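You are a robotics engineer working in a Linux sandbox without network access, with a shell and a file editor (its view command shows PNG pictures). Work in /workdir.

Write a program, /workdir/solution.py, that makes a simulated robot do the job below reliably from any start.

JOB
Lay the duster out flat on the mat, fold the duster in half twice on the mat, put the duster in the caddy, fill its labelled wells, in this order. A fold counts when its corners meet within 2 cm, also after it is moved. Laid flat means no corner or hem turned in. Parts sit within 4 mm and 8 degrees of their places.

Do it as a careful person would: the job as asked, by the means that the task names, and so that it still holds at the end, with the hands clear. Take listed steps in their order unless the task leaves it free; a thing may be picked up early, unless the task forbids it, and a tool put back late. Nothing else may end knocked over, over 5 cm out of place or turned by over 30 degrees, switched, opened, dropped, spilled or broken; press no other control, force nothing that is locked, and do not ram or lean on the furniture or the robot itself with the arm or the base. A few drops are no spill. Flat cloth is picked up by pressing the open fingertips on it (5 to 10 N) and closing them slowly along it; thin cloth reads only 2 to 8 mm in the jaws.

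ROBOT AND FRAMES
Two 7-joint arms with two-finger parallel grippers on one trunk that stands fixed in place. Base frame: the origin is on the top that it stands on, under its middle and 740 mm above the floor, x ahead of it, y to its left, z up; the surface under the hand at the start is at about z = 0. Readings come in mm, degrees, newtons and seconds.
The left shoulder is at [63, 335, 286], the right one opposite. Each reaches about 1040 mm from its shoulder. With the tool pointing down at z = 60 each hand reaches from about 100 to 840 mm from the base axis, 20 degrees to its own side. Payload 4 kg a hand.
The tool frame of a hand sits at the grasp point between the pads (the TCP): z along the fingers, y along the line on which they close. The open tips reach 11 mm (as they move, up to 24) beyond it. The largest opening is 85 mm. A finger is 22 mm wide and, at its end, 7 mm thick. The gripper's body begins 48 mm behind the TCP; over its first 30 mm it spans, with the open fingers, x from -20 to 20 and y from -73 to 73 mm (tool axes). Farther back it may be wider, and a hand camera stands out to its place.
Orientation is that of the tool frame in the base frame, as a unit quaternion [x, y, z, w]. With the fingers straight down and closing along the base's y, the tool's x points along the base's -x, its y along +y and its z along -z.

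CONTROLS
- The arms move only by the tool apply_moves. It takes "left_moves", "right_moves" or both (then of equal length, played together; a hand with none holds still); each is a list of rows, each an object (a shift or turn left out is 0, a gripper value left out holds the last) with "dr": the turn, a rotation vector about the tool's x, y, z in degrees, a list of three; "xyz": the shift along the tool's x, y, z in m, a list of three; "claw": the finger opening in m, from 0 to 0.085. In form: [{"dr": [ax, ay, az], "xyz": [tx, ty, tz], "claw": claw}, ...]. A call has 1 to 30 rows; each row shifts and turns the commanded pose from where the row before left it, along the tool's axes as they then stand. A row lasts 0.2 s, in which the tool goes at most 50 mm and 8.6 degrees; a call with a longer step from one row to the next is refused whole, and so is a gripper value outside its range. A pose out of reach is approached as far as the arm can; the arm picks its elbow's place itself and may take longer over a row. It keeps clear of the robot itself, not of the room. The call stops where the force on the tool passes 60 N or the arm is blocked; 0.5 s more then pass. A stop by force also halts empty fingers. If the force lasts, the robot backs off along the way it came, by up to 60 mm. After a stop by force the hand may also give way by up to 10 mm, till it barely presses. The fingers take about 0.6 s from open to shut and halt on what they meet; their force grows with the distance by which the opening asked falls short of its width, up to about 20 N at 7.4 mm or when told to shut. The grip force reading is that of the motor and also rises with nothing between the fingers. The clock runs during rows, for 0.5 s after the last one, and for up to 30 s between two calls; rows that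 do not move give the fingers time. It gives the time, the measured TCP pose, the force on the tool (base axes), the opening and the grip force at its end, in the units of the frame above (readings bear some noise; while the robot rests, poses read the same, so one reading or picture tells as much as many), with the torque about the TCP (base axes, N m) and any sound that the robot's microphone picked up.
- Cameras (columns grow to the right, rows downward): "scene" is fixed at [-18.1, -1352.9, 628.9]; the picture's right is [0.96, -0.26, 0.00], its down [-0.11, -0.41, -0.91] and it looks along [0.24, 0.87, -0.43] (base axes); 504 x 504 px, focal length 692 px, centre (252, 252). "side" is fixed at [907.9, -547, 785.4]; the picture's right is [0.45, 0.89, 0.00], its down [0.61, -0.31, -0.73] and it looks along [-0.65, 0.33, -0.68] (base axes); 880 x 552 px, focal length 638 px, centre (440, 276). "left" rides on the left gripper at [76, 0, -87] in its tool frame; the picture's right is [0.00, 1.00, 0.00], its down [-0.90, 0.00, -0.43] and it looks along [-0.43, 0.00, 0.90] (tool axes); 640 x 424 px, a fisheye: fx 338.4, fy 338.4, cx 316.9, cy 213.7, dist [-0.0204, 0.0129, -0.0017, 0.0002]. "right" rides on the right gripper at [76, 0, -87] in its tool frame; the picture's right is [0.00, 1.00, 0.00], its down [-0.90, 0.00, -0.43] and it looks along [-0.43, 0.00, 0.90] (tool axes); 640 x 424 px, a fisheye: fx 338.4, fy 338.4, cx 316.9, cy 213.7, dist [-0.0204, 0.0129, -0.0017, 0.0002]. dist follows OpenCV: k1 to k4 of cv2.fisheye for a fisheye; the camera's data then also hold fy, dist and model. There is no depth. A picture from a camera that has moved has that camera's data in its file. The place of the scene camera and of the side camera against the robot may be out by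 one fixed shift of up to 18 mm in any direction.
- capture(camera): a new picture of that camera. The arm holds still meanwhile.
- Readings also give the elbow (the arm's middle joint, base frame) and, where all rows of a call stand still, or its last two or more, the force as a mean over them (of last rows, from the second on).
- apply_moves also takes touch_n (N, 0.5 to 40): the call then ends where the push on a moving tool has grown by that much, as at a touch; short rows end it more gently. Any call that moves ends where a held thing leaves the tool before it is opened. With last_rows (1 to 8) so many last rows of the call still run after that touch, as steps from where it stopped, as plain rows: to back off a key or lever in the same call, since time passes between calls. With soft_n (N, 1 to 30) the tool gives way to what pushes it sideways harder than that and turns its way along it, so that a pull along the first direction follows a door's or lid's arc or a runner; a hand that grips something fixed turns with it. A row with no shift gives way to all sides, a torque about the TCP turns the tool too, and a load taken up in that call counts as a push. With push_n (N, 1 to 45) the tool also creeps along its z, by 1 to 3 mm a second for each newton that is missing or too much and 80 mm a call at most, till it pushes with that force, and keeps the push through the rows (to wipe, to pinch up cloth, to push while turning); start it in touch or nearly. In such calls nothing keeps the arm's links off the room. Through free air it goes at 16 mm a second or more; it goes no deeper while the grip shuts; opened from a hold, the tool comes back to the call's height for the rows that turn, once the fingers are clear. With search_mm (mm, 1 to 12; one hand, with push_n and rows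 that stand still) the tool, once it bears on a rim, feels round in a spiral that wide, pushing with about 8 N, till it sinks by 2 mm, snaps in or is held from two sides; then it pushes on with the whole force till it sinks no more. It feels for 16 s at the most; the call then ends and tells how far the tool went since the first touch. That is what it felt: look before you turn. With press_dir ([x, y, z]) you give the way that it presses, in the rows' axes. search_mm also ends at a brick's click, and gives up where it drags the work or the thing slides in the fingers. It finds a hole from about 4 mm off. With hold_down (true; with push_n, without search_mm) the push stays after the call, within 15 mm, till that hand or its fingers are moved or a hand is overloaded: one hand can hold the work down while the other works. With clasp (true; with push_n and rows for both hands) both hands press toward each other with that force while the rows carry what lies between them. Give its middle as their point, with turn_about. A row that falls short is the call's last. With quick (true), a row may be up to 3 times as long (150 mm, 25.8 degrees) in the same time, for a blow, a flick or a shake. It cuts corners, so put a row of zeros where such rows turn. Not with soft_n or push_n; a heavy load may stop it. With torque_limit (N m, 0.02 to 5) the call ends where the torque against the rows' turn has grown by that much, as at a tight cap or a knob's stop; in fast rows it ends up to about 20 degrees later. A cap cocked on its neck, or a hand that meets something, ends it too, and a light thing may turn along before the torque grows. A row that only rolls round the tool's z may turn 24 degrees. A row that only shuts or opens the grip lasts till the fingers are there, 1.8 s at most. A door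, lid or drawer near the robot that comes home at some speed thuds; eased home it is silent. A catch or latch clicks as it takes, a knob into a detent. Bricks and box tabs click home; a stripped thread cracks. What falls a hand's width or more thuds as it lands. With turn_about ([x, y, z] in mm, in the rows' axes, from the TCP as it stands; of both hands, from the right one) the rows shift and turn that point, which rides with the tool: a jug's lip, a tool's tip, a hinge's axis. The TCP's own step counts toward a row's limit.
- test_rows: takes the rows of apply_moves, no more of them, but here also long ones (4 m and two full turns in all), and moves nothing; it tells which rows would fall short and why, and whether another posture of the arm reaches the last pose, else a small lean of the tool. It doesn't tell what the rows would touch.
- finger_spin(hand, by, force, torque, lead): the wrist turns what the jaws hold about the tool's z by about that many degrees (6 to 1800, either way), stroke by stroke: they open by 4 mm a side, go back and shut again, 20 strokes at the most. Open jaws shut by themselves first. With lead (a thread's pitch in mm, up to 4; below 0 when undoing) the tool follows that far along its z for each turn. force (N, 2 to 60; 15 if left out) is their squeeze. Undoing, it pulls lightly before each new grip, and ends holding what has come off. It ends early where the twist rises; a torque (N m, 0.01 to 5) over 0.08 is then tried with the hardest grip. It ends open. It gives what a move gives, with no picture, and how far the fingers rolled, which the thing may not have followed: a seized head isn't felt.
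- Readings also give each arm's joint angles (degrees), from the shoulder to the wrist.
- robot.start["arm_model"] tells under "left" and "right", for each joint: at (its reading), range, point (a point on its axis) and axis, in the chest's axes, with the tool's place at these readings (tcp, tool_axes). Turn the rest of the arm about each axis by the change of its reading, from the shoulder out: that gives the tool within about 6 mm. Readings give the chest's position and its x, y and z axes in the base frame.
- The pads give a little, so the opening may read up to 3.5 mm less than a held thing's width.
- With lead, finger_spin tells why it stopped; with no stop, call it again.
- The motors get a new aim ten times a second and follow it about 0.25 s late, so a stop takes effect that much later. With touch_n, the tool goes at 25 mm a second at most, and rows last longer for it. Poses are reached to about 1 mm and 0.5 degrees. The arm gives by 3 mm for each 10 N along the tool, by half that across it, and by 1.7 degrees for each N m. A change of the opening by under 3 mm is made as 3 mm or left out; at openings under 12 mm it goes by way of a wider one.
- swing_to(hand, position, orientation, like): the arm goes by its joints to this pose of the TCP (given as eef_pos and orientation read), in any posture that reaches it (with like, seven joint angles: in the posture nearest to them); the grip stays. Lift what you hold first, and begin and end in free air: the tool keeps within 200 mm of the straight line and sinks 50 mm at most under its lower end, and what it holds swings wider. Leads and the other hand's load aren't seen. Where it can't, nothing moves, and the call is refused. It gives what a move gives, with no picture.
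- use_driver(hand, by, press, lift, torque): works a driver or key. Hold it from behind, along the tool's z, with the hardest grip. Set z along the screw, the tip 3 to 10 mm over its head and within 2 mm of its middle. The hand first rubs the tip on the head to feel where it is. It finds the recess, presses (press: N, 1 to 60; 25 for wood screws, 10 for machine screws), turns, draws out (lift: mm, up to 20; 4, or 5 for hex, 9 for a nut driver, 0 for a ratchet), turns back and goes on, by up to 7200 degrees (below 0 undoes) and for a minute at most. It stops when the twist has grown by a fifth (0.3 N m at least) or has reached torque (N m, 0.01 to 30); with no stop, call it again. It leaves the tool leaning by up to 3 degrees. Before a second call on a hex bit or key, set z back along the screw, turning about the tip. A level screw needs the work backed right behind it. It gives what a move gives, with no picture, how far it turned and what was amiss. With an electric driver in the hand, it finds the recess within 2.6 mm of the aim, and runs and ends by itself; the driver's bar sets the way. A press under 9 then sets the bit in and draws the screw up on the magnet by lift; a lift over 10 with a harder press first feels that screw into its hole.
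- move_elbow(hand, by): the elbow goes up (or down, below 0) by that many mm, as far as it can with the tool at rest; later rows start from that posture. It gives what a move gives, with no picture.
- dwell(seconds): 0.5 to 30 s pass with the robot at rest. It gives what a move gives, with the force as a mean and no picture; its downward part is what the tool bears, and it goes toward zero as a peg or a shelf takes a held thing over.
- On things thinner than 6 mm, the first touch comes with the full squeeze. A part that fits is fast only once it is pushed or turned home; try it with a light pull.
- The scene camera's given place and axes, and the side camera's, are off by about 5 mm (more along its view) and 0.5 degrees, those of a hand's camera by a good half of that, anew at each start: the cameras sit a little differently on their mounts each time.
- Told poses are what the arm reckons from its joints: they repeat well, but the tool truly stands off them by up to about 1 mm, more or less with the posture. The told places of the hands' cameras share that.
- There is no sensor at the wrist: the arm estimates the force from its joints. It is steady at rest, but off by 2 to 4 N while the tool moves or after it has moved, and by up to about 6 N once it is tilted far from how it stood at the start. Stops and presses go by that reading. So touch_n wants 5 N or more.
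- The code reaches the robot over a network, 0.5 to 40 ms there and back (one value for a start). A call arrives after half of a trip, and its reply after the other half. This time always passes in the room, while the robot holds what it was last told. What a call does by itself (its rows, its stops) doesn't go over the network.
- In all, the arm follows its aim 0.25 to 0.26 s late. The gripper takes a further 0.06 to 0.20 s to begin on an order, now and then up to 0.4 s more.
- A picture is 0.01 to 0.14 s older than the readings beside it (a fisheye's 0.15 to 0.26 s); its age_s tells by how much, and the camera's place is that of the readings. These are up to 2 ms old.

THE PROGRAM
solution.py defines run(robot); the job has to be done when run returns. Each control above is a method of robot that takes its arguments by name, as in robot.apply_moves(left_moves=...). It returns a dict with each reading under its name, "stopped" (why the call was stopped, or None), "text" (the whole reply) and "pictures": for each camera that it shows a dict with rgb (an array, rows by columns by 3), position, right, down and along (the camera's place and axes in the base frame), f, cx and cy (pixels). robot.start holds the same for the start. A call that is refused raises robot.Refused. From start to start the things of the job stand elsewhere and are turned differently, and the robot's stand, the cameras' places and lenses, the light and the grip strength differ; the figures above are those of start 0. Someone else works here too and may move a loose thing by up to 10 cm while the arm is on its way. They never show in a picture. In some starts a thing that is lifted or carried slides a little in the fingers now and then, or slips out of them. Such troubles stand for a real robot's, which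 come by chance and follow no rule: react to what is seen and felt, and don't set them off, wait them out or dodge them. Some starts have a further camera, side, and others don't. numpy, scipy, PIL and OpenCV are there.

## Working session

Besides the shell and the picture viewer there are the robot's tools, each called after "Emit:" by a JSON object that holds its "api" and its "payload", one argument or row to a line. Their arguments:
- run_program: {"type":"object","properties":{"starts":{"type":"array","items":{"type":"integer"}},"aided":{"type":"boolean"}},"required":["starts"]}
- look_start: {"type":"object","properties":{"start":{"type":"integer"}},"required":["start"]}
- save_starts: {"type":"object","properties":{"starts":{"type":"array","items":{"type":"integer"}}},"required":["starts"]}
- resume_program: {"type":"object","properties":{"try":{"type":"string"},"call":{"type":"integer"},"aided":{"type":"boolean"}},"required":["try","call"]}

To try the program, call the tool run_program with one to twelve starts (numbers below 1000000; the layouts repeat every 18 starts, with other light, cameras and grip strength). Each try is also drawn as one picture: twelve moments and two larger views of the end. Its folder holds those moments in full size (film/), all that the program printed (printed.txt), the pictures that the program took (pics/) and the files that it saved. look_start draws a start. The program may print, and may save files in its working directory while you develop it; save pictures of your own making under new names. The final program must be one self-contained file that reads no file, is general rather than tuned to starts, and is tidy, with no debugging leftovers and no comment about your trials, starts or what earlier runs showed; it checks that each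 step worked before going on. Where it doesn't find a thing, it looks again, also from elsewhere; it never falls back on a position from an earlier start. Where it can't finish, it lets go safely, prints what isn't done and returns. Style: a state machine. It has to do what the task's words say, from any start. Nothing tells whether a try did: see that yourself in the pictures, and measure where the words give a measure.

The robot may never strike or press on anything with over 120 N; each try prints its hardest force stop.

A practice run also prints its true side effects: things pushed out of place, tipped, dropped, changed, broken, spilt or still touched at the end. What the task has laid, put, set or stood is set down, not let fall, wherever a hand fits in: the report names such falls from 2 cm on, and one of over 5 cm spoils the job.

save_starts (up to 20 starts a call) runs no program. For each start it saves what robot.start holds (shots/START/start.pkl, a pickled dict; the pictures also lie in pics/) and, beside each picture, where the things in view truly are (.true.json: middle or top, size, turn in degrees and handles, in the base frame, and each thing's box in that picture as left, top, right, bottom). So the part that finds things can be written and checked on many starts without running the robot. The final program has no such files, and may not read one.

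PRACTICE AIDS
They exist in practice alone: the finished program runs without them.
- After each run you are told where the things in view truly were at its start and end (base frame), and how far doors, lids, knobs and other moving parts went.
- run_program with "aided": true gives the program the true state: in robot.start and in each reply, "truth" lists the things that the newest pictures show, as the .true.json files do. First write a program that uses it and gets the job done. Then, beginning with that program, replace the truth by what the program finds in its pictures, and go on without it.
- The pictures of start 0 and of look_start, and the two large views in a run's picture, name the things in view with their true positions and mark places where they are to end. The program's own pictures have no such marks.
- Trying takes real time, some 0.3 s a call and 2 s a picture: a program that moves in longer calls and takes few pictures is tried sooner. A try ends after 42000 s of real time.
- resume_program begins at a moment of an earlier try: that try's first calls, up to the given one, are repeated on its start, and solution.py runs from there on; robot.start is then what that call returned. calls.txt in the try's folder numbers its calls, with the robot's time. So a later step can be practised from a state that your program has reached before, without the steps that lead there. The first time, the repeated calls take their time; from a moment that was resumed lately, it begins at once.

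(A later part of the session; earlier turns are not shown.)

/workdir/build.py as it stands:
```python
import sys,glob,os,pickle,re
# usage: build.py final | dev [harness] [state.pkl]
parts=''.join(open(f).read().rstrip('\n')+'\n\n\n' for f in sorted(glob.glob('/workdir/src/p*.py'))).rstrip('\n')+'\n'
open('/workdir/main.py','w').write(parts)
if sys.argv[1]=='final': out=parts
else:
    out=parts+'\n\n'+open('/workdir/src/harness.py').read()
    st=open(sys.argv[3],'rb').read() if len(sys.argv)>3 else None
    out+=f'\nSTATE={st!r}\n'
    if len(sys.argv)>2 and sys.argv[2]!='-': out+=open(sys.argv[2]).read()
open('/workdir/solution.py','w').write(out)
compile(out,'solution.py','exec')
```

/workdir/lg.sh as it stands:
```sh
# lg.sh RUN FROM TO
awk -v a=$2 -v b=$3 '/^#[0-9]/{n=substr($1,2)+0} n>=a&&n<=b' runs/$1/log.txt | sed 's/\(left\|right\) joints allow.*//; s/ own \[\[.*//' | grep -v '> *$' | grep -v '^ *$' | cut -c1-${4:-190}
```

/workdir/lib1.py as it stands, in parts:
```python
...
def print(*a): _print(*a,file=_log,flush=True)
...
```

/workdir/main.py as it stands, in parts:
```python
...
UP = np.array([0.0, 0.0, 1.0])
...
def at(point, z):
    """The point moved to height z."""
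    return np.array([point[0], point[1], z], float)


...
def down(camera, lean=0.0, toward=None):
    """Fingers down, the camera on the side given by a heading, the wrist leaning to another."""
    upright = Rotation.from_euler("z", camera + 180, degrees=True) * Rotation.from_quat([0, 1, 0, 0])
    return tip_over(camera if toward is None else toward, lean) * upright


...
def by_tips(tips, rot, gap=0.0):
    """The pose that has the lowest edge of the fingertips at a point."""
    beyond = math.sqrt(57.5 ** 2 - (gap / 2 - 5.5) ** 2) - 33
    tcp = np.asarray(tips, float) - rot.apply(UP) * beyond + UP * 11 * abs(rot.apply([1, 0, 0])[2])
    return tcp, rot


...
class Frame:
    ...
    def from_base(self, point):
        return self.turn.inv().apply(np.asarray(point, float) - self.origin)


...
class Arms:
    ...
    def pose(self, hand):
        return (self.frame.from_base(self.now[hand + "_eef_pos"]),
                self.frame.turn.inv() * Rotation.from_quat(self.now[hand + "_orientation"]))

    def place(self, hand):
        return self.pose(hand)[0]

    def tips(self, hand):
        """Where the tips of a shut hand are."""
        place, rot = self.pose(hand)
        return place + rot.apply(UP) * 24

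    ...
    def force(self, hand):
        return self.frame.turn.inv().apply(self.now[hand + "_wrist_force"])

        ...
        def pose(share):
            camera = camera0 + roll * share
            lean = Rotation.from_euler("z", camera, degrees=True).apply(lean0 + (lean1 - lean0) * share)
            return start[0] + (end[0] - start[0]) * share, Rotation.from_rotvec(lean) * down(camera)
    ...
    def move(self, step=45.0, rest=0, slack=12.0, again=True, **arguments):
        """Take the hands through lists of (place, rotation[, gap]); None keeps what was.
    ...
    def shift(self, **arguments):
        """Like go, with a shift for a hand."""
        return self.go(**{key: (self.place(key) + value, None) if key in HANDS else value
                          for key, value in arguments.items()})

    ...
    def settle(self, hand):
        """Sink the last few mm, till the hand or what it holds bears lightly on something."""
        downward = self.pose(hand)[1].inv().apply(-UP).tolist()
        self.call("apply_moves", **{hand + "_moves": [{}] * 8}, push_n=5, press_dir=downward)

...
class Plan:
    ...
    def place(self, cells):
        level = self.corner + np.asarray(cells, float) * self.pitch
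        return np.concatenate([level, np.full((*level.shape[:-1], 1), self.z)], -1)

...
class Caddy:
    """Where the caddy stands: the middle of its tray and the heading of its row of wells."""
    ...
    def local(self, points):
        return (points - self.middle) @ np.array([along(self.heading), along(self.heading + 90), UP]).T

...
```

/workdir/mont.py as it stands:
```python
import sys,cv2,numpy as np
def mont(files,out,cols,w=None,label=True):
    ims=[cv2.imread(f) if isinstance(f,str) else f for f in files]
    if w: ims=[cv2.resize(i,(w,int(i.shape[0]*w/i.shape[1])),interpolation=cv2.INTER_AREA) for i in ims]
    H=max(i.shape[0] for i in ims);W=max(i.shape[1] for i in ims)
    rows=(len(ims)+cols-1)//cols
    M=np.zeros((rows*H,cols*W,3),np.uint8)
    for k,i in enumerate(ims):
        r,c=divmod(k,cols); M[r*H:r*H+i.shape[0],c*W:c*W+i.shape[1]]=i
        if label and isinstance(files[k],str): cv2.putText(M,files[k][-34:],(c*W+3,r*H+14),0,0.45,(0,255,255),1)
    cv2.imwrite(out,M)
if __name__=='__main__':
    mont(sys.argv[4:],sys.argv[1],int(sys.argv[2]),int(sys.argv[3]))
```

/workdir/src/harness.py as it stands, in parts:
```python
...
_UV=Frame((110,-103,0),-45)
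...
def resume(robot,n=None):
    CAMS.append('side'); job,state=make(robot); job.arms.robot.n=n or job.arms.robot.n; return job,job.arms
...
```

```bash
cd /workdir && python res.py 177 167 | cut -c1-230; cat src/harness.py; cat r4.sh b2.sh b3.sh
```

```text
167_start72 wells 0 mat A[-11, 60] [[0,-4,1],[5,-4,3],[8,9,-1]] 16/16 end [[3,-3,1],[12,-3,4],[7,9,-1]] 13/13
167_start75 wells 0 mat A[-7, 54] [[-1,-1,1],[1,-2,3],[9,8,-2]] 13/13 end [[0,0,2],[7,3,4],[7,10,-2]] 12/12
167_start78 wells 0 lay_anew#155 lay_anew#161 <lay_anew#161 a move fell short of its pose> <smooth#181 row 1 (right hand): the arm was blocked (han> <recover#186 the hands could not be raised> lay_anew#232 lay_anew#238 end [[338,-
167_start79 wells 0 <fold_twice#105 the second fold is not even> lay_anew#142 <lay_anew#142 row 7 (left hand): the arm was blocked (uppe> <recover#152 row 3 (left hand): the arm was blocked (uppe> <recover#168 row 4 (left hand): t
167_start80 wells 0 mat A[-9, 60] [[2,-3,1],[5,-7,2],[8,8,-2]] 15/16 end [[3,-4,0],[13,-5,2],[8,7,-3]] 14/14
167_start88 wells 0 mat A[-8, 58] [[4,-6,1],[9,-9,4],[12,16,1]] 25/25 end [[9,-4,2],[19,-3,6],[8,11,-1]] 19/20
167_start89 wells 0 <park#11 the polish is not in the hand> mat A[-10, 64] [[1,-2,1],[3,-2,3],[8,6,-2]] 11/11 end [[1,3,2],[9,1,4],[9,0,-2]] 10/10
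167_start90 wells 0 <fold_once#89 the duster does not rise evenly> mat A[-11, 64] [[-2,7,3],[0,11,5],[14,11,0]] 17/17 end [[-2,5,2],[1,8,5],[13,3,-1]] 16/16
167_start91 wells 0 <park#11 row 4 (right hand): the force on the tool pa> <park#31 row 7 (right hand): the held thing left the > mat A[-14, 61] [[0,0,1],[4,1,3],[8,8,-2]] 12/12 end [[2,3,2],[10,3,4],[9,3,-2]] 10/11
167_start92 wells 0 mat A[-1, 55] [[-5,4,0],[-5,13,2],[5,9,-2]] 13/14 end [[-3,10,1],[5,17,3],[7,4,-2]] 18/19
167_start93 wells 0 mat A[-10, 66] [[-3,2,1],[2,0,7],[13,-4,0]] 17/17 end [[-3,2,2],[2,4,6],[10,1,0]] 13/14
167_start94 wells 0 mat A[-6, 62] [[0,-6,2],[5,-5,4],[8,7,-3]] 15/16 end [[2,-1,2],[9,-1,4],[9,1,-2]] 10/11
177_start107 wells 0 mat A[-11, 63] [[-4,1,1],[4,6,5],[8,8,-2]] 14/14 end [[1,5,1],[17,-1,4],[9,2,-2]] 18/18
177_start108 wells 1 <park#27 row 17 (right hand): the held thing left the> mat A[-11, 64] [[3,0,2],[3,-1,4],[11,7,-1]] 12/12 end [[2,2,2],[10,2,5],[11,2,-1]] 11/11
177_start109 wells 0 <park#37 row 3 (right hand): the held thing left the > mat A[-10, 59] [[-2,0,2],[2,5,6],[10,10,0]] 16/16 end [[1,1,1],[8,5,4],[12,2,-1]] 11/11
177_start110 wells 0 <fold_once#87 the duster does not rise evenly> mat A[-5, 66] [[-7,10,3],[9,9,10],[2,23,-1]] 23/23 end [[-6,14,1],[12,14,7],[0,18,-1]] 18/19
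177_start111 wells 0 <park#12 row 20 (right hand): the held thing left the> <park#43 row 12 (right hand): the held thing left the> mat A[-4, 52] [[-6,2,-1],[0,5,6],[6,11,-2]] 15/15 end [[-6,4,-1],[4,8,6],[4,8,-2]] 11/13
177_start112 wells 0 <park#25 row 21 (right hand): the held thing left the> mat A[-10, 61] [[-4,3,0],[4,3,6],[8,8,-2]] 13/13 end [[2,8,1],[15,5,5],[9,3,-2]] 16/16
177_start113 wells 0 mat A[-8, 59] [[1,-1,1],[4,3,4],[9,11,-1]] 14/14 end [[1,6,1],[8,10,4],[7,6,-2]] 13/14
177_start114 wells 0 mat A[-11, 57] [[-2,-1,2],[2,0,4],[10,10,-1]] 17/17 end [[0,0,1],[8,3,4],[8,8,-2]] 11/11
177_start115 wells 0 <fold_once#88 the duster does not rise evenly> mat A[-12, 64] [[-1,0,2],[4,2,5],[10,10,-2]] 15/16 end [[0,4,2],[10,6,4],[10,3,-2]] 11/12
177_start116 wells 0 <park#12 row 13 (right hand): the held thing left the> <park#45 row 6 (right hand): the held thing left the > mat A[-17, 69] [[6,2,1],[4,-3,3],[11,8,-2]] 13/14 end [[4,4,2],[11,4,5],[9,4,-2]] 11/12
177_start117 wells 0 mat A[-11, 59] [[1,0,2],[5,0,4],[8,9,-2]] 12/12 end [[3,7,4],[12,7,6],[8,3,-2]] 14/16
177_start118 wells 0 mat A[-9, 54] [[-7,7,-1],[5,7,7],[5,10,-4]] 13/14 end [[-1,12,0],[16,9,8],[6,9,-2]] 19/20
import pickle, time, json, traceback
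STATE=None
_log=open('log.txt','w')
def log(*a): print(*a,file=_log,flush=True)
np.set_printoptions(precision=1,suppress=True,linewidth=200)
_UV=Frame((110,-103,0),-45)
class Spy:
    def __init__(s,r): s.r=r; s.start=r.start; s.Refused=r.Refused; s.n=0; s.last=r.start; s.truth={}; s.note(r.start)
    def note(s,L):
        for t in L.get('truth') or []: s.truth[t['name']+('_top' if 'top' in t else '')]=t
    def __getattr__(s,name):
        def f(**kw):
            if time.time()-T0>LIMIT or s.n>900: raise SystemError('harness limit')
            try: L=getattr(s.r,name)(**kw)
            except s.r.Refused as e:
                log('REFUSED',name,e); raise
            s.n+=1; s.note(L)
            if name=='capture':
                log(f'#{s.n} capture',kw['camera'],_dust(L)); _items(L,s)
                if False: json.dump(L['truth'],open(f'truth_{s.n:03d}.json','w'))
                return L
            if name=='test_rows': log(f'#{s.n} test',L['text'][:300]); return L
            s.last=L
            hs=[h for h in HANDS if h+'_moves' in kw or kw.get('hand')==h] or HANDS
            for h in hs:
                log(f"#{s.n} t={L['clock']:.1f} {name[:2]} {h[0]} {_UV.from_base(L[h+'_eef_pos'])} F={_UV.turn.inv().apply(L[h+'_wrist_force'])} gap={L[h+'_finger_gap']} J={np.round(L[h+'_joint angles']).astype(int)}",L['stopped'] or '')
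            ex=[l for l in L['text'].split('\n') if not re.match(r'(clock|left_|right_|chest|truth)',l)]
            ex=' '.join(ex).strip()
            if ex: log('     >',ex[:400])
            d=_dust(L)
            if d and d!=getattr(s,'_d',None) : log('     ',d)
            s.__dict__['_d']=d
            return L
        if name.startswith('_'): raise AttributeError(name)
        return f
import re
def _items(L,s):
    seen=s.__dict__.setdefault('_i',{})
    for t in L.get('truth') or []:
        if any(k in t['name'] for k in('oil','polish','grease','brush')) or t['name']=='caddy' and 'centre' in t:
            now=(_UV.from_base(t['centre']),t.get('tilt',0)); was=seen.get(t['name'])
            if was is None or np.abs(was[0]-now[0]).max()>2 or abs(was[1]-now[1])>2: log('      true',t['name'],now[0],'tilt',now[1]); seen[t['name']]=now
def _dust(L):
    for t in L.get('truth') or []:
        if t['name']=='duster':
            c=np.array(t['own_corners']);d=c[:,None]-c[None]
            return f"own {np.round(_UV.from_base(c)).astype(int).tolist()} D {np.linalg.norm(d[...,:2],axis=-1).max():.0f}/{np.linalg.norm(d,axis=-1).max():.0f} open {t['lies_open']} top {t['top_z']}"
    return ''
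STOP=None; FIRST=None; NOREC=True
def _wrap(name):
    f=globals()[name]
    def g(*a,**k):
        r=f(*a,**k)
        if name=='find_cloth' and r is not None: log('   cloth',np.round(r.corners[:,:2]).astype(int).tolist(),'sides',r.sides,'area',round(r.area/360**2,3),'blunt',r.bluntness)
        elif name in('find_standing','find_lying'): log('  ',name[5:],a[1].width,r[0],round(heading_of(r[1])),round(r[2],2))
        elif name=='find_held': log('   held',a[1].width,r[0],'was',a[3][0],'tilt',round(math.degrees(math.atan2(r[1][0],-r[1][2])-math.atan2(a[3][1][0],-a[3][1][2])),1))
        elif name=='trace_disc':
            if sys._getframe(1).f_code.co_name not in('<dictcomp>','trace_wells'): log('   disc',a[1],r)
        else: log('  ',name,r)
        return r
    globals()[name]=g
import sys
for _n in('find_cloth','cloth_tip','find_standing','find_lying','find_held','trace_disc','calibrate','find_mat'): _wrap(_n)
def _dump(job):
    d={k:v for k,v in job.__dict__.items() if k not in('arms',)}
    def pl(v): return ('obj',type(v).__name__,v.__dict__) if type(v).__name__ in('Caddy','Shape') else v
    return {k:pl(v) for k,v in d.items()},job.arms.frame.__dict__,job.model
def make(robot):
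    robot=Spy(robot); state='survey'
    if STATE:
        state,n,(d,fr,model)=pickle.loads(STATE); robot.start.update(model); robot.n=n
    job=Job(robot); job.model={k:robot.start[k] for k in('arm_model','chest position')}
    if STATE:
        for k,v in d.items():
            if isinstance(v,tuple) and v and isinstance(v[0],str) and v[0]=='obj': o=object.__new__(globals()[v[1]]); o.__dict__=v[2]; v=o
            setattr(job,k,v)
        job.arms.frame.__dict__=fr
        if 'lead' not in d and job.stage: job.stage+=1
    for nm in [n for n in STATES if hasattr(job,n)]:
        def w(f=getattr(job,nm),nm=nm):
            log(f'== {nm} after call {robot.n} rt={time.time()-T0:.0f} cpu={time.process_time():.0f}')
            d=_dump(job); d=({k:v for k,v in d[0].items() if not callable(v) and k!='troubles'},)+d[1:]
            pickle.dump((nm,robot.n,d),open(f'state_{robot.n:03d}_{nm}.pkl','wb'))
            if nm==STOP or nm=='recover' and STOP and NOREC: return 'done'
            try: return f()
            except Trouble as t:
                log('!! TROUBLE',t)
                for c in ('side','right'):
                    if SNAP and c in CAMS: robot.capture(camera=c)
                raise
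        setattr(job,nm,w)
    return job,FIRST or state
SNAP=False; LIMIT=2600; CAMS=['right']
STATES=['recover','survey','park','smooth','lay_anew','check','spread','fold_once','align','fold_twice','put_in','fill']
T0=time.time()
def run(robot):
    if 'side' in robot.start.get('pictures',{}) or STATE: CAMS.append('side')
    job,state=make(robot)
    try: job.run(state)
    except Trouble: pass
    except Exception: log(traceback.format_exc())
    log(f'== end rt={time.time()-T0:.0f}')
def resume(robot,n=None):
    CAMS.append('side'); job,state=make(robot); job.arms.robot.n=n or job.arms.robot.n; return job,job.arms
def guarded(f):
    def run(robot):
        try: f(robot)
        except Exception: log(traceback.format_exc())
    return run
# r4.sh RUN CALL STATE STOP : resume, with recovery allowed
python build.py dev - runs/$1/state_$(printf %03d $2)_$3.pkl && sed -i "s/^STOP=None; FIRST=None; NOREC=True/STOP=\"${4:-none}\"; FIRST=None; NOREC=False/" solution.py
python build.py dev - && sed -i 's/^STOP=None; FIRST=None; NOREC=True/STOP="lay_anew"; FIRST=None; NOREC=False/' solution.py
python build.py dev - && sed -i 's/^STOP=None; FIRST=None; NOREC=True/STOP="fill"; FIRST=None; NOREC=False/; s/if nm==STOP or/if nm in(STOP,"lay_anew") or/' solution.py
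```

```bash
cd /workdir && cat src/p1_core.py
```

```text
"""Lay the duster flat, fold it twice, put it in the caddy and fill the caddy's wells.

Lengths are in mm and angles in degrees.  Once the mat has been found, places are given in the
mat's frame: the origin is its middle, u runs along an edge toward the caddy, v to the left of
that, z up.  Headings count from u toward v.
"""
import collections
import contextlib
import dataclasses
import functools
import itertools
import math
import re

import cv2
import numpy as np
from scipy import ndimage, optimize
from scipy.spatial.transform import Rotation

UP = np.array([0.0, 0.0, 1.0])
HANDS = ("left", "right")
CAMERA = np.array([76.0, 0.0, -87.0])      # a hand camera in its tool frame
WRIST = 310.0                              # from the TCP back to the wrist
MAT_TOP = 2.0
CLOTH = 360.0                              # the duster's side
WALL = 438.0                               # the hands stay at lower v than this


class Trouble(Exception):
    """A step did not go as it should."""


# ---------------------------------------------------------------- geometry

def along(heading):
    """The level unit vector with this heading."""
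    return np.array([math.cos(math.radians(heading)), math.sin(math.radians(heading)), 0.0])


def heading_of(vector):
    return math.degrees(math.atan2(vector[1], vector[0]))


def wrap(angle, period=360.0):
    return (angle + period / 2) % period - period / 2


def at(point, z):
    """The point moved to height z."""
    return np.array([point[0], point[1], z], float)


def span(a, b):
    """The level distance between two points."""
    return math.hypot(a[0] - b[0], a[1] - b[1])


def tip_over(toward, angle):
    return Rotation.from_rotvec(along(toward + 90) * math.radians(angle))


def down(camera, lean=0.0, toward=None):
    """Fingers down, the camera on the side given by a heading, the wrist leaning to another."""
    upright = Rotation.from_euler("z", camera + 180, degrees=True) * Rotation.from_quat([0, 1, 0, 0])
    return tip_over(camera if toward is None else toward, lean) * upright


def attitude(rot):
    """The camera's heading, and the lean as a rotation vector in axes turned by that heading."""
    fingers = rot.apply(UP)
    lean = tip_over(heading_of(-fingers), math.degrees(math.atan2(span(fingers, UP), -fingers[2])))
    camera = heading_of((lean.inv() * rot).apply([1, 0, 0]))
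    return camera, Rotation.from_euler("z", -camera, degrees=True).apply(lean.as_rotvec())


def without_lean(pose):
    return pose[0], down(attitude(pose[1])[0])


def by_tips(tips, rot, gap=0.0):
    """The pose that has the lowest edge of the fingertips at a point."""
    beyond = math.sqrt(57.5 ** 2 - (gap / 2 - 5.5) ** 2) - 33
    tcp = np.asarray(tips, float) - rot.apply(UP) * beyond + UP * 11 * abs(rot.apply([1, 0, 0])[2])
    return tcp, rot


def by_camera(place, rot):
    """The pose that has the hand's camera at a point."""
    return np.asarray(place, float) - rot.apply(CAMERA), rot


class Frame:
    """A level frame, given in the base frame."""

    def __init__(self, origin=(0, 0, 0), heading=0.0):
        self.origin = at(origin, 0)
        self.turn = Rotation.from_euler("z", heading, degrees=True)

    def to_base(self, point):
        return self.origin + self.turn.apply(np.asarray(point, float))

    def from_base(self, point):
        return self.turn.inv().apply(np.asarray(point, float) - self.origin)


# ---------------------------------------------------------------- arms

class Chain:
    """The joints of one arm, in the base frame."""

    def __init__(self, model, chest):
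        self.zero = np.array(model["at"])
        self.limits = np.array(model["range"])
        self.points = np.array(model["point"]) + chest
        self.axes = np.array(model["axis"]) / np.linalg.norm(model["axis"], axis=1)[:, None]
        self.tcp = np.array(model["tcp"]) + chest
        self.tool = Rotation.from_matrix(np.array(model["tool_axes"]).T).as_matrix()

    def forward(self, angles):
        rot, shift, points, axes = np.eye(3), np.zeros(3), [], []
        for point, axis, angle in zip(self.points, self.axes, angles - self.zero):
            points.append(rot @ point + shift)
            axes.append(rot @ axis)
            turn = cv2.Rodrigues(axes[-1] * math.radians(angle))[0]
            rot, shift = turn @ rot, turn @ (shift - points[-1]) + points[-1]
        return rot @ self.tcp + shift, rot @ self.tool, np.array(points), np.array(axes)

    def solve(self, place, rot, swivel):
        """Joint angles with the elbow up or swivelled from there, and by how much they miss the pose."""
        out = heading_of(place - rot.apply(UP) * WRIST - self.points[0])
        sign = np.sign(self.axes[0][2])
        angles = np.array([sign * out, 20, 0, 100, 0, 60, -sign * wrap(out - heading_of(rot.apply([1, 0, 0])))])
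        goal = rot.as_matrix()
        for _ in range(60):
            tcp, tool, points, axes = self.forward(angles)
            miss = np.r_[place - tcp, 300 * cv2.Rodrigues(goal @ tool.T)[0].ravel()]
            jacobian = np.vstack([np.cross(axes, tcp - points).T, 300 * axes.T])
            inverse = jacobian.T @ np.linalg.inv(jacobian @ jacobian.T + 100 * np.eye(6))
            elbow_up = np.array([0, 0, -0.5 * math.radians(angles[2] - swivel), 0, 0, 0, 0])
            change = inverse @ miss + elbow_up - inverse @ (jacobian @ elbow_up)
            change *= min(1.0, 0.4 / max(np.abs(change).max(), 1e-9))
            angles = np.clip(angles + np.degrees(change), self.limits[:, 0], self.limits[:, 1])
            if np.abs(change).max() < 1e-3:
                break
        return angles, np.linalg.norm(miss)


class Arms:
    """Both arms, moved by poses in the work frame."""

    def __init__(self, robot):
        self.robot = robot
        self.now = robot.start
        self.frame = Frame()
        chest = np.array(robot.start["chest position"])
        self.chains = {hand: Chain(robot.start["arm_model"][hand], chest) for hand in HANDS}

    def pose(self, hand):
        return (self.frame.from_base(self.now[hand + "_eef_pos"]),
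                self.frame.turn.inv() * Rotation.from_quat(self.now[hand + "_orientation"]))

    def place(self, hand):
        return self.pose(hand)[0]

    def tips(self, hand):
        """Where the tips of a shut hand are."""
        place, rot = self.pose(hand)
        return place + rot.apply(UP) * 24

    def gap(self, hand):
        return self.now[hand + "_finger_gap"]

    def force(self, hand):
        return self.frame.turn.inv().apply(self.now[hand + "_wrist_force"])

    def foot(self, hand):
        return at(self.frame.from_base(self.chains[hand].points[0]), 0)

    def trunk(self):
        return self.frame.from_base([0, 0, 0])

    def posture(self, hand, pose, swivel=0.0):
        return self.chains[hand].solve(self.frame.to_base(pose[0]), self.frame.turn * pose[1], swivel)

    def call(self, name, **arguments):
        try:
            self.now = getattr(self.robot, name)(**arguments)
        except self.robot.Refused as refusal:
            raise Trouble(f"a move was refused: {refusal}") from refusal
        return self.now["stopped"]

    def between(self, hand, start, end):
        """The way from one pose to another, as a function of 0 to 1, rolling as the wrist allows."""
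        (camera0, lean0), (camera1, lean1) = attitude(start[1]), attitude(end[1])
        out0, out1 = (heading_of(p - rot.apply(UP) * WRIST - self.foot(hand)) for p, rot in (start, end))
        roll = wrap(out1 - out0) + wrap(camera1 - out1) - wrap(camera0 - out0)
        if abs(wrap(roll)) < 60:
            roll = wrap(roll)

        def pose(share):
            camera = camera0 + roll * share
            lean = Rotation.from_euler("z", camera, degrees=True).apply(lean0 + (lean1 - lean0) * share)
            return start[0] + (end[0] - start[0]) * share, Rotation.from_rotvec(lean) * down(camera)
        return pose

    def move(self, step=45.0, rest=0, slack=12.0, again=True, **arguments):
        """Take the hands through lists of (place, rotation[, gap]); None keeps what was.

        Returns True where a touch that was asked for ended the move.
        """
        ways = {hand: arguments.pop(hand) for hand in HANDS if hand in arguments}
        ends = {hand: self.pose(hand) for hand in ways}
        rows, trails = {hand: [] for hand in ways}, {hand: [] for hand in ways}
        for stage in zip(*ways.values()):
            legs, count = {}, 1
            for hand, (place, rot, *gap) in zip(ways, stage):
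                start = ends[hand]
                ends[hand] = (start[0] if place is None else np.asarray(place, float),
                              start[1] if rot is None else rot)
                leg = self.between(hand, start, ends[hand])
                rate = max((leg(s)[1].inv() * leg(s + 0.01)[1]).magnitude() for s in (0, 0.5, 0.99)) * 100
                count = max(count, math.ceil(np.linalg.norm(ends[hand][0] - start[0]) / step),
                            math.ceil(math.degrees(rate) / 8.2))
                legs[hand] = leg, {"claw": gap[0] / 1000} if gap else {}
            for hand, (leg, claw) in legs.items():
                poses = [leg(i / count) for i in range(count + 1)]
                trails[hand] += poses[:-1]
                rows[hand] += [{"xyz": (rot0.inv().apply(place1 - place0) / 1000).tolist(),
                                "dr": (rot0.inv() * rot1).as_rotvec(degrees=True).tolist(), **claw}
                               for (place0, rot0), (place1, rot1) in zip(poses, poses[1:])]
        rows = {hand: some + [{}] * rest for hand, some in rows.items()}
        for first in range(0, len(next(iter(rows.values()))), 30):
            part = {hand + "_moves": some[first:first + 30] for hand, some in rows.items()}
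            stopped = self.call("apply_moves", **part, **arguments)
            if stopped and "as much as was asked" in stopped:
                return True
            if stopped and "left the tool" in stopped and min(map(self.gap, ways)) > 20:
                return self.go(step=step, rest=rest, slack=slack, **ends, **arguments)
            if stopped and "blocked" in stopped and again:
                row = max(0, first + int(re.search(r"row (\d+)|$", stopped)[1] or 0) - 5)
                self.go(again=False, slack=60, **{hand: trail[:row + 1][-1] for hand, trail in trails.items()})
            if stopped:
                raise Trouble(f"a move was stopped: {stopped}")
        for hand, (place, rot) in ends.items():
            reached, turned = self.pose(hand)
            if np.linalg.norm(reached - place) > slack or (turned.inv() * rot).magnitude() > 0.15:
                if again:
                    return self.go(step=step, rest=rest, slack=slack, again=False, **ends, **arguments)
                raise Trouble("a move fell short of its pose")
        return False

    def go(self, **arguments):
        """Like move, with one pose for a hand."""
        return self.move(**{key: [value] if key in HANDS else value for key, value in arguments.items()})

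    def shift(self, **arguments):
        """Like go, with a shift for a hand."""
        return self.go(**{key: (self.place(key) + value, None) if key in HANDS else value
                          for key, value in arguments.items()})

    def jaws(self, **gaps):
        """Set the openings, and wait till the fingers stand."""
        self.go(**{hand: (None, None, gap) for hand, gap in gaps.items()}, rest=1)
        self.await_fingers(gaps)

    def await_fingers(self, gaps):
        for _ in range(3):
            before = {hand: self.gap(hand) for hand in gaps}
            if all(abs(before[hand] - gap) < 4 for hand, gap in gaps.items()):
                break
            self.call("dwell", seconds=0.5)
            if all(abs(before[hand] - self.gap(hand)) < 0.5 for hand in gaps):
                break

    def pinch(self, hands, opening, push=6.0, inward=None):
        """Press the open fingertips on cloth and shut them slowly.

        With inward, the hand follows so that only the outer finger slides, in that direction.
        """
        gaps = [opening, *np.arange(opening - 5.5, 11.9, -5.5), 0.0]
        arguments = {}
        for hand in hands:
            to_tool = self.pose(hand)[1].inv()
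            follow = np.zeros(3) if inward is None else to_tool.apply(inward) / 2000
            closing = [{"claw": gap / 1000, "xyz": (follow * (wider - gap)).tolist()}
                       for wider, gap in zip(gaps, gaps[1:])]
            arguments[hand + "_moves"] = [{}] * 3 + closing + [{}] * 3
            if len(hands) == 1:
                arguments["press_dir"] = to_tool.apply(-UP).tolist()
        stopped = self.call("apply_moves", push_n=push, **arguments)
        if stopped:
            raise Trouble(f"a pinch was stopped: {stopped}")

    def drag(self, **shifts):
        """Press the fingertips on cloth and draw it along by a shift for each hand."""
        count = int(max(map(np.linalg.norm, shifts.values())) / 6) + 1
        steps = {hand: self.pose(hand)[1].inv().apply(shift) / count / 1000 for hand, shift in shifts.items()}
        rows = {hand + "_moves": [{}] * 6 + [{"xyz": step.tolist()}] * count + [{}] for hand, step in steps.items()}
        stopped = self.call("apply_moves", push_n=6.5, **rows)
        if stopped:
            raise Trouble(f"a stroke was stopped: {stopped}")

    def settle(self, hand):
        """Sink the last few mm, till the hand or what it holds bears lightly on something."""
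        downward = self.pose(hand)[1].inv().apply(-UP).tolist()
        self.call("apply_moves", **{hand + "_moves": [{}] * 8}, push_n=5, press_dir=downward)

    def swing(self, hand, pose, swivel=0.0):
        """Go to a pose by the joints, into the posture with the elbow up."""
        stopped = self.call("swing_to", hand=hand, position=self.frame.to_base(pose[0]).tolist(),
                            orientation=(self.frame.turn * pose[1]).as_quat().tolist(),
                            like=self.posture(hand, pose, swivel)[0].tolist())
        if stopped:
            raise Trouble(f"a swing was stopped: {stopped}")

    def stations(self, hand, start, end):
        """Poses a small turn apart, from one pose to another."""
        count = int((start[1].inv() * end[1]).magnitude() / 0.3) + 2
        return [self.between(hand, start, end)(share) for share in np.linspace(0, 1, count)]

    def can_tilt(self, hand, pose):
        """Whether the hand gets from upright into a leaning pose with the elbow up and without a jump."""
        poses = self.stations(hand, without_lean(pose), pose)
        return (all(self.reaches(hand, station) for station in poses)
                and np.abs(np.diff([self.posture(hand, station)[0] for station in poses], axis=0)).max() < 48)

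    def tilt(self, hand, pose):
        """Go to a pose by short swings; in rows the elbow would sink on the way."""
        for station in self.stations(hand, self.pose(hand), pose)[1:]:
            self.swing(hand, station)

    def raise_elbow(self, hand, allowed=45):
        """Bring an elbow that has sunk to one side back up, in free air, if there is a way."""
        if abs(self.now[hand + "_joint angles"][2]) > allowed:
            with contextlib.suppress(Trouble):
                self.swing(hand, self.pose(hand))

    def reaches(self, hand, pose):
        """Whether the arm has this pose well within its range."""
        chain = self.chains[hand]
        wrist = self.frame.to_base(pose[0] - pose[1].apply(UP) * WRIST)
        if not 262 < np.linalg.norm(wrist - chain.points[1]) < 722:
            return False
        angles, miss = self.posture(hand, pose)
        room = np.minimum(angles - chain.limits[:, 0], chain.limits[:, 1] - angles)
        return miss < 3 and bool(np.all(room > [5, 5, 5, 2, 5, 8, 18]))

    def route(self, hand, pose):
        """The poses by which a raised hand gets to another: straight, or by way of upright ones at an easy reach."""
        start = self.pose(hand)
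        way = [self.between(hand, start, pose)(share) for share in (0.1, 0.3, 0.5, 0.7, 0.9)]
        wrists = np.array([place - rot.apply(UP) * WRIST for place, rot in way])
        shoulder = self.frame.from_base(self.chains[hand].points[1])
        if np.linalg.norm(wrists - shoulder, axis=1).max() < 724 and wrists[:, 1].max() < WALL - 63:
            return [pose]
        stations = []
        for place, rot in (start, pose):
            inward = along(heading_of(shoulder - place)) * np.clip(span(shoulder, place) - 480, 0, 130)
            stations.append(without_lean((place + inward, rot)))
        return [*stations, pose]
```

```bash
cd /workdir && grep -n "class Caddy" -A40 src/p2_view.py | head -70; cat pic.py; grep -n capture runs/180_start124/calls.txt | tail -32 | cut -c1-80; sed -n 150,175p runs/180_start124/calls.txt | cut -c1-160
```

```text
174:class Caddy:
175-    """Where the caddy stands: the middle of its tray and the heading of its row of wells."""
176-
177-    TRAY = 112.0                 # half the tray's inner width
178-    FLOOR, TOP = 4.0, 26.0
179-    ROW = 159.0                  # the wells' row lies this far to the left of the tray's middle
180-    WELLS = {"oil": (-85.8, 38.0), "polish": (-21.8, 55.0), "grease": (39.2, 32.0), "brush": (90.4, 29.0)}
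181-
182-    def __init__(self, middle, heading):
183-        self.middle, self.heading = at(middle, 0), heading
184-
185-    def place(self, ahead, left, z=0.0):
186-        return self.middle + along(self.heading) * ahead + along(self.heading + 90) * left + UP * z
187-
188-    def local(self, points):
189-        return (points - self.middle) @ np.array([along(self.heading), along(self.heading + 90), UP]).T
190-
191-    def well(self, name):
192-        return self.place(self.WELLS[name][0], self.ROW, self.TOP)
193-
194-    def distance(self, points):
195-        """The level distance of points from the caddy's outline, below 0 inside it."""
196-        over = np.abs(self.local(points)[..., :2] - [0, 39]) - [116, 155]
197-        return np.linalg.norm(np.maximum(over, 0), axis=-1) + np.minimum(over.max(-1), 0)
198-
199-    @classmethod
200-    def through(cls, wells):
201-        """The caddy that has its wells, two at least, at the given places."""
202-        offsets = [cls.WELLS[name][0] for name in wells]
203-        row, start = np.polyfit(offsets, np.array(list(wells.values())), 1)
204-        heading = heading_of(row)
205-        start += (row - along(heading)) * np.mean(offsets)
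206-        return cls(start - along(heading + 90) * cls.ROW, heading)
207-
208-
209-def trace_disc(view, middle, diameter):
210-    """The middle of a level disc near a point that is darker than its surroundings, or None."""
211-    spokes = np.array([along(angle) for angle in np.arange(0, 360, 6.0)])
212-    terms = np.c_[spokes[:, :2], np.ones(len(spokes))]
213-    pixel = max(0.5, np.linalg.norm(view.place - middle) / view.focal[0])
214-    for width in (min(7.0, 0.3 * diameter), 2 + 1.5 * pixel):
import sys,re,glob
# pic.py RUN CALL -> file of the capture with that harness number
def pic(run,call):
    caps=[(int(m[1]),m[2]) for m in (re.match(r'#(\d+) capture (\w+)',l) for l in open(f'runs/{run}/log.txt')) if m]
    fs=[f for f in sorted(glob.glob(f'runs/{run}/pics/*.png')) if '/000_' not in f]
    return fs[[c for c,_ in caps].index(int(call))]
if __name__=='__main__': print(*[pic(sys.argv[1],c) for c in sys.argv[2:]])
121:121 242.2 s capture
129:129 254.4 s capture
131:131 256.9 s capture
140:140 276.0 s capture
143:143 280.8 s capture
148:148 288.1 s capture
150:150 290.6 s capture
152:152 293.0 s capture
159:159 301.5 s capture
164:164 310.1 s capture
166:166 314.5 s capture
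168:168 317.6 s capture
170:170 320.9 s capture
176:176 329.7 s capture
181:181 339.8 s capture
183:183 342.2 s capture
185:185 345.4 s capture
192:192 353.8 s capture
197:197 361.4 s capture
199:199 363.7 s capture
201:201 366.1 s capture
208:208 374.9 s capture
213:213 382.2 s capture
215:215 385.1 s capture
217:217 387.2 s capture
219:219 388.6 s capture
225:225 395.7 s capture
230:230 403.1 s capture
232:232 405.4 s capture
234:234 407.8 s capture
241:241 416.7 s capture
243:243 418.0 s capture
150 290.6 s capture
151 293.0 s apply_moves
152 293.0 s capture
153 294.0 s apply_moves
154 294.7 s apply_moves
155 296.7 s apply_moves
156 298.0 s apply_moves
157 299.5 s apply_moves
158 301.5 s apply_moves
159 301.5 s capture
160 302.8 s apply_moves
161 307.7 s apply_moves
162 308.4 s apply_moves
163 310.1 s apply_moves
164 310.1 s capture
165 314.4 s apply_moves
166 314.5 s capture
167 317.6 s apply_moves
168 317.6 s capture
169 320.8 s apply_moves
170 320.9 s capture
171 322.4 s apply_moves
172 324.5 s apply_moves
173 325.9 s apply_moves
174 327.2 s apply_moves
175 329.7 s apply_moves
```

```bash
cd /workdir && cat > pc.py <<'E'
import sys,glob
# pc.py RUN CALL... -> picture files by calls.txt numbers
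def pic(run,call):
    caps=[int(l.split()[0]) for l in open(f'runs/{run}/calls.txt') if 'capture' in l]
    fs=[f for f in sorted(glob.glob(f'runs/{run}/pics/*.png')) if '/000_' not in f]
    return fs[caps.index(int(call))]
if __name__=='__main__': print(*[pic(sys.argv[1],c) for c in sys.argv[2:]])
E
for s in 122 128; do grep capture runs/180_start$s/calls.txt | awk '{printf "%s(%d) ",$1,$2}'; echo; done; python mont.py a.png 2 640 $(python pc.py 180_start124 119 121 129 140 2>/dev/null || python pc.py 180_start124 121 129 131 140)
```

```text
1(0) 3(4) 5(7) 7(10) 9(14) 12(24) 14(29) 19(37) 21(43) 27(52) 32(59) 34(65) 40(74) 45(82) 50(90) 52(95) 54(98) 56(103) 58(106) 63(113) 65(119) 71(128) 76(136) 78(142) 84(152) 97(198) 102(211) 105(215) 111(229) 116(236) 118(241) 120(244) 122(249) 124(251) 130(267) 135(279) 138(283) 144(293) 151(307) 158(322) 163(337) 165(342) 173(354) 175(357) 184(377) 187(383) 192(391) 194(394) 196(396) 202(404) 207(412) 209(414) 211(417) 218(426) 223(435) 225(438) 227(441) 234(450) 239(458) 241(462) 243(465) 250(474) 255(481) 257(484) 259(487) 266(499) 268(501) 
1(0) 3(4) 5(7) 7(10) 9(14) 11(17) 13(22) 18(30) 20(35) 26(44) 31(51) 33(57) 39(66) 44(74) 46(80) 51(86) 53(91) 55(94) 57(100) 59(102) 64(110) 66(115) 72(126) 84(167) 89(179) 94(190) 97(195) 107(230) 112(237) 114(241) 116(244) 118(249) 120(255) 122(258) 124(261) 126(263) 153(332) 158(343) 163(353) 168(363) 171(368) 177(394) 184(408) 190(421) 195(432) 197(436) 205(449) 208(455) 217(474) 219(478) 224(486) 226(489) 228(492) 235(500) 244(518) 246(522) 248(525) 250(530) 255(539) 257(541) 263(550) 268(559) 270(563) 272(565) 279(574) 284(581) 286(585) 288(587) 294(595) 299(603) 301(605) 303(608) 310(617) 315(624) 317(627) 319(629) 325(637) 330(644) 332(646) 334(649) 341(658) 343(659) 
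```

View /workdir/a.png

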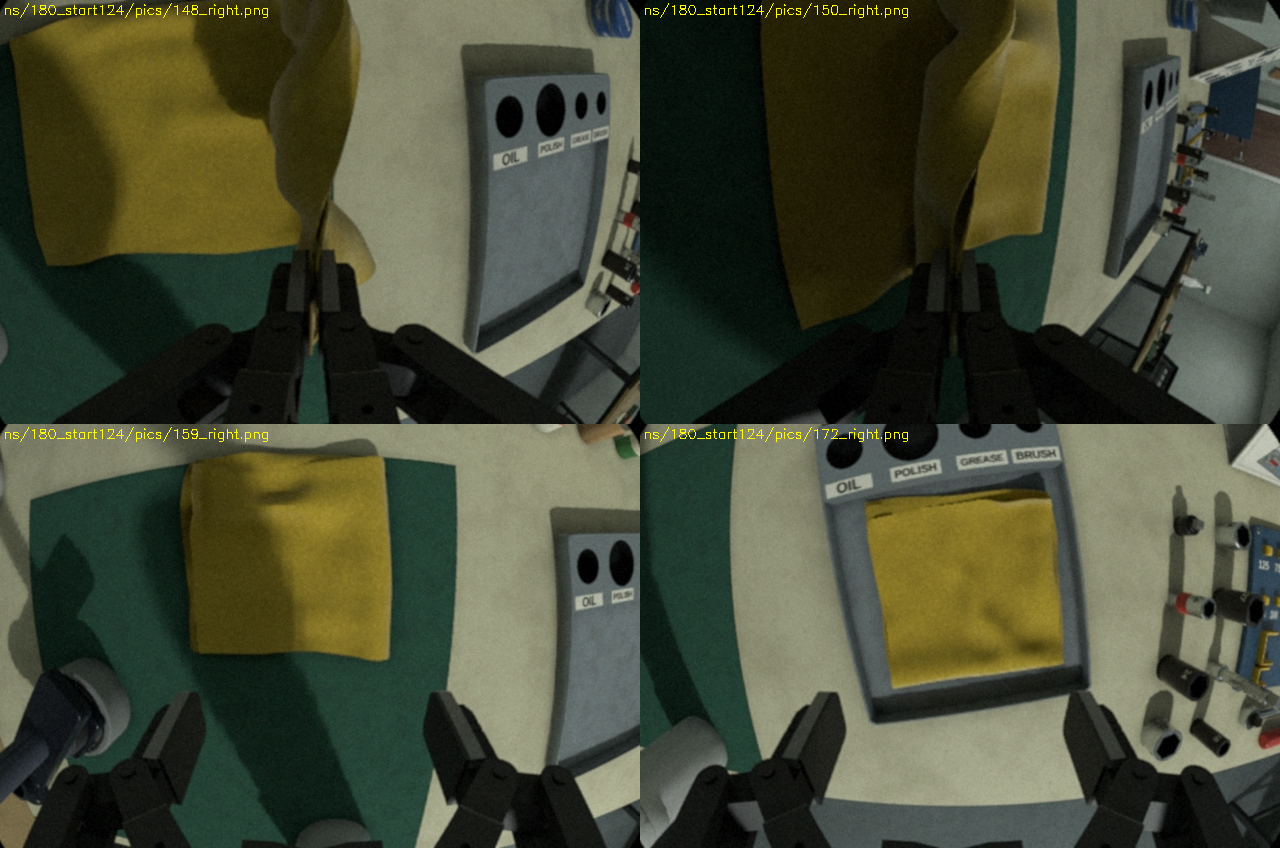

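```bash
cd /workdir && ls runs/177_start118/*.pkl && cat > x9.py <<'E'
@guarded
def run(robot):
    job,arms=resume(robot,1)
    arms.frame=_UV
    T=arms.robot.truth
    arms.robot.capture(camera='right')
    t=T['caddy_top']; cad=Caddy(_UV.from_base(t['top']), t['turn']-90+45 if 'turn' in t else 0); 
    if 'turn' not in t: print(t)
    def tr(k):
        arms.robot.capture(camera='right')
        c=cad.local(_UV.from_base(np.array(T['duster']['own_corners']))); d=np.linalg.norm(c[:,None]-c[None],axis=-1)
        print(k,np.round(c[0]).astype(int).tolist(),np.round(c[1:]-c[0]).astype(int).tolist(),round(d.max())); return c
    c=tr('start'); look=arms.pose('right')
    rot=down(cad.heading+90)
    for k,(p,sh,push) in enumerate((((-50,55),(-3,8),3),((-50,55),(-3,8),5))):
        pl=cad.place(*p)
        arms.move(right=[(*by_tips(at(pl,60),rot),0),by_tips(at(pl,14),rot)])
        arms.settle('right'); print('z',arms.tips('right')[2],arms.force('right'))
        arms.shift(right=UP*1.0)
        arms.shift(right=cad.place(*sh)-cad.place(0,0),step=3)
        arms.move(right=[(arms.place('right')+UP*60,None),look])
        tr(k)
E
python build.py dev x9.py $(ls runs/177_start118/*put_in.pkl)
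```

```text
runs/177_start118/state_000_survey.pkl
runs/177_start118/state_012_park.pkl
runs/177_start118/state_025_park.pkl
runs/177_start118/state_038_park.pkl
runs/177_start118/state_051_park.pkl
runs/177_start118/state_064_spread.pkl
runs/177_start118/state_078_smooth.pkl
runs/177_start118/state_088_fold_once.pkl
runs/177_start118/state_105_align.pkl
runs/177_start118/state_105_fold_twice.pkl
runs/177_start118/state_125_put_in.pkl
runs/177_start118/state_137_fill.pkl
```

Emit:
{"api": "resume_program", "payload": {
  "try": "180_start124",
  "call": 140,
  "aided": true
}}

```text
start 124: the program ran to its end; ended at 293 s after 14 calls; force stops 0; side effects: none; picture: runs/181_start124/film.png
truly, at the start (base frame, mm): duster middle [471.0, -451.0, 17.0], its own corners [[329.0, -489.0, 12.0], [496.0, -602.0, 5.0], [591.0, -472.0, 5.0], [430.0, -311.0, 5.0]], 35% lying open; mat top [110.0, -103.0, 2.0], turned 45.0 degrees; caddy top [469.0, -450.0, 4.0], turned 55.0 degrees; caddy middle [491.0, -419.0, 13.0], turned -35.0 degrees; tool oil dropper middle [200.0, -504.0, 54.0], turned -159.0 degrees; polish tin middle [381.0, -211.0, 23.0], turned 88.0 degrees; grease stick middle [316.0, -273.0, 40.0], turned 41.0 degrees; round brush middle [230.0, -375.0, 53.0], turned -62.0 degrees; deep twenty-four socket middle [585.0, -682.0, 33.0], turned -57.0 degrees; spark plug socket middle [641.0, -623.0, 32.0], turned -66.0 degrees; short thirty-two socket middle [524.0, -744.0, 19.0], turned 151.0 degrees; drive adaptor middle [705.0, -565.0, 20.0], turned -58.0 degrees; tall socket extension middle [639.0, -740.0, 63.0], turned -75.0 degrees; deep twenty-seven socket middle [699.0, -679.0, 33.0], turned -60.0 degrees; deep eighteen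 socket middle [576.0, -797.0, 33.0], turned 165.0 degrees
truly, at the end (base frame, mm): duster middle [481.0, -438.0, 9.0], its own corners [[469.0, -313.0, 8.0], [471.0, -314.0, 12.0], [462.0, -325.0, 15.0], [474.0, -319.0, 6.0]], 26% lying open; mat top [110.0, -103.0, 2.0], turned 45.0 degrees; caddy top [469.0, -450.0, 4.0], turned 55.0 degrees; caddy middle [491.0, -419.0, 13.0], turned -35.0 degrees; tool oil dropper middle [579.0, -127.0, 54.0], turned -159.0 degrees; polish tin middle [733.0, -312.0, 23.0], turned 87.0 degrees; grease stick middle [682.0, -227.0, 40.0], turned 41.0 degrees; round brush middle [629.0, -177.0, 53.0], turned -77.0 degrees; spark plug socket middle [641.0, -623.0, 32.0], turned -66.0 degrees; deep twenty-four socket middle [585.0, -682.0, 33.0], turned -57.0 degrees; drive adaptor middle [705.0, -565.0, 20.0], turned -58.0 degrees; short thirty-two socket middle [524.0, -744.0, 19.0], turned 151.0 degrees; tall socket extension middle [639.0, -740.0, 63.0], turned -75.0 degrees; deep twenty-seven socket middle [699.0, -679.0, 33.0], turned -60.0 degrees; short twenty-four socket middle [756.0, -619.0, 19.0], turned 175.0 degrees; deep eighteen socket middle [576.0, -797.0, 33.0], turned 165.0 degrees
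{'name': 'caddy', 'top': [469.0, -450.0, 4.0], 'size': [224.0, 224.0], 'yaw': 55.0}
start [-95, 91, 7] [[3, -4, 3], [5, -19, 7], [8, -6, -2]] 21
z 7.400047977642416 [-2.3  0.4  5.9]
0 [-97, 97, 8] [[3, -3, 2], [5, -18, 6], [8, -4, -3]] 19
z 7.800047998752035 [-0.5 -0.4  3.2]
1 [-97, 97, 8] [[2, 1, 4], [4, -13, 7], [8, -1, -2]] 16
```

```bash
cd /workdir && cat > f15.py <<'E'
import re,glob,sys,numpy as np
for d in sorted(glob.glob('runs/177_*')+glob.glob('runs/167_*')):
    on=False; out=[]; c=None
    for l in open(d+'/log.txt'):
        if l.startswith('=='): 
            on='put_in' in l
            if on: out.append(f(c))
        m=re.search(r'own (\[\[.*\]\]) D (\S+)',l)
        f=lambda c:'/'.join(f'{np.linalg.norm((c[i]-c[j])[:2]):.0f}' for i,j in((0,2),(1,2),(0,3)))
        if on and l.startswith('#') and 'gap=' in l: g=re.search(r'gap=(\S+)',l)[1]
        if m:
            c=np.array(eval(m[1]))
            if on: out.append(f(c)+(f'({g})' if len(out)==3 else ''))
    print(d[5:],' '.join(out))
E
python f15.py; sh lg.sh 177_start118 126 137 | cut -c1-150
```

```text
167_start72 6/5/12 6/5/12 6/5/12 7/7/12(8.1) 8/7/11 11/8/11 11/9/11 12/9/11 12/9/11
167_start75 2/2/12 2/2/12 1/2/13 3/4/13(9.6) 4/4/12 7/7/12 7/7/12 8/8/12 8/8/12
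167_start78 
167_start79 
167_start80 9/5/11 9/5/11 8/5/11 8/4/11(10.3) 9/6/10 9/6/11 14/10/11 14/10/10 14/10/11 14/10/11
167_start88 13/6/20 13/6/20 13/6/20 13/6/21(6.0) 12/6/17 16/7/14 16/7/14 19/10/14 19/10/14
167_start89 4/2/10 4/2/10 3/3/11 4/4/11(3.5) 5/4/11 7/6/9 8/6/10 9/8/9 9/8/9
167_start90 11/4/18 11/4/18 11/4/18 11/4/18(3.7) 12/5/17 11/4/16 8/4/13 8/4/13 8/4/13 8/4/13
167_start91 4/4/11 4/4/11 4/6/11 5/5/12(3.6) 6/7/11 11/8/9 9/7/9 10/8/9 10/8/9
167_start92 14/9/10 14/9/10 15/9/11 13/9/10(4.8) 17/9/9 18/11/8 18/11/8 18/11/8 18/11/8
167_start93 2/5/14 2/5/14 2/5/14 1/4/13(3.6) 3/4/14 4/5/13 6/7/11 6/7/11 4/5/10 4/5/10
167_start94 7/5/11 7/5/11 9/8/12 8/7/13(3.7) 8/8/12 9/8/9 9/9/9 9/7/9 9/7/9
177_start107 7/9/11 7/9/11 8/10/11 14/14/10(6.7) 16/14/11 17/17/10 16/16/9 17/17/9 17/17/9
177_start108 3/1/13 3/1/13 4/1/14 7/4/13(4.0) 6/5/12 9/7/11 9/7/11 10/8/11 10/8/11
177_start109 5/6/14 5/6/14 5/7/14 5/7/14(3.8) 6/6/13 9/8/12 9/8/12 9/8/12 9/8/12
177_start110 13/16/23 13/16/23 12/15/23 18/17/24(3.8) 17/17/22 18/18/18 18/18/18 18/18/18
177_start111 5/7/13 5/7/13 5/7/13 5/8/13(3.5) 6/9/11 8/9/9 8/9/9 9/11/9 9/11/9
177_start112 5/8/11 5/8/11 7/10/11 14/12/11(5.2) 14/13/10 15/12/9 15/12/9 16/13/9 16/13/9
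177_start113 5/5/14 5/5/14 4/4/14 7/6/14(5.1) 10/6/14 12/7/9 13/8/10 13/8/9 13/8/9
177_start114 2/4/14 2/4/14 1/4/13 2/5/14(5.1) 4/6/13 9/8/11 9/8/11 9/9/11 9/9/11
177_start115 4/5/14 4/5/14 5/6/14 7/6/15(3.6) 8/8/14 11/9/10 11/9/10 12/10/10 12/10/10
177_start116 5/5/14 5/5/14 4/4/12 8/4/12(4.0) 9/4/13 10/5/11 10/6/10 12/7/10 12/7/10
177_start117 5/4/12 5/4/12 6/5/11 11/8/12(5.6) 12/7/12 14/10/9 14/9/9 14/9/9 14/9/9
177_start118 9/12/11 9/12/11 9/12/11 9/13/12(8.1) 15/15/12 16/15/12 18/17/11 18/17/11 18/17/11 18/17/11
#126 t=248.7 ap r [411.9 121.  197.7] F=[-1.  -0.6 -0.8] gap=85.1 J=[ 16  18  26 110 -24  48  69] 
#127 capture right
#128 t=251.4 ap r [159.9 212.8  34.7] F=[-1.6 -1.  -0.1] gap=52.5 J=[ 39  40  12 112 -33  37  43] 
#129 t=254.7 ap r [134.3 213.1  29.2] F=[ 2.2 -0.6  5. ] gap=8.1 J=[ 42  40  10 113 -34  35  41] 
#130 t=257.0 ap r [259.1 137.5  60.1] F=[-1.   1.1 -1.7] gap=4.4 J=[ 17  33  14 123 -45  37  48] 
#131 t=260.1 ap r [432.  153.4  89.6] F=[-1.5 -0.8 -2.2] gap=4.1 J=[ 17  34  30 116 -57  35   6] 
#132 t=263.5 ap r [538.4 -43.4  44.3] F=[-0.1  1.1 -1.9] gap=4.1 J=[-16  40  30 117 -65  39  36] 
#133 t=265.5 ap r [538.5 -43.3  44.2] F=[ 0.6  0.7 -1. ] gap=25.2 J=[-16  40  30 117 -65  39  36] 
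#134 t=266.4 ap r [536.1 -58.6 124.5] F=[ 0.1 -1.  -2.6] gap=25.2 J=[-11  30  38 115 -51  48  23] 
#135 t=269.7 ap l [-72.9 266.9 300.4] F=[ 0.4  0.6 -1.7] gap=84.7 J=[ 34  -4 -10 112  -1  72   1] 
#135 t=269.7 ap r [484.3   7.7 228.3] F=[ 1.1 -0.6 -3. ] gap=85.1 J=[ -8  16  22 106 -22  58  85] 
#136 capture right
#137 t=271.4 sw r [484.2   7.8 228.5] F=[-0.4 -0.5 -1.8] gap=85.1 J=[-25  16   0 105 -15  56  78] 
   cloth [[384, -40], [562, -64], [592, 104], [409, 146]] sides [180.4 171.1 187.9 187.6] area 0.255 blunt [12.8 13.6 28.6 14.2]
== fill after call 137 rt=692 cpu=9
```

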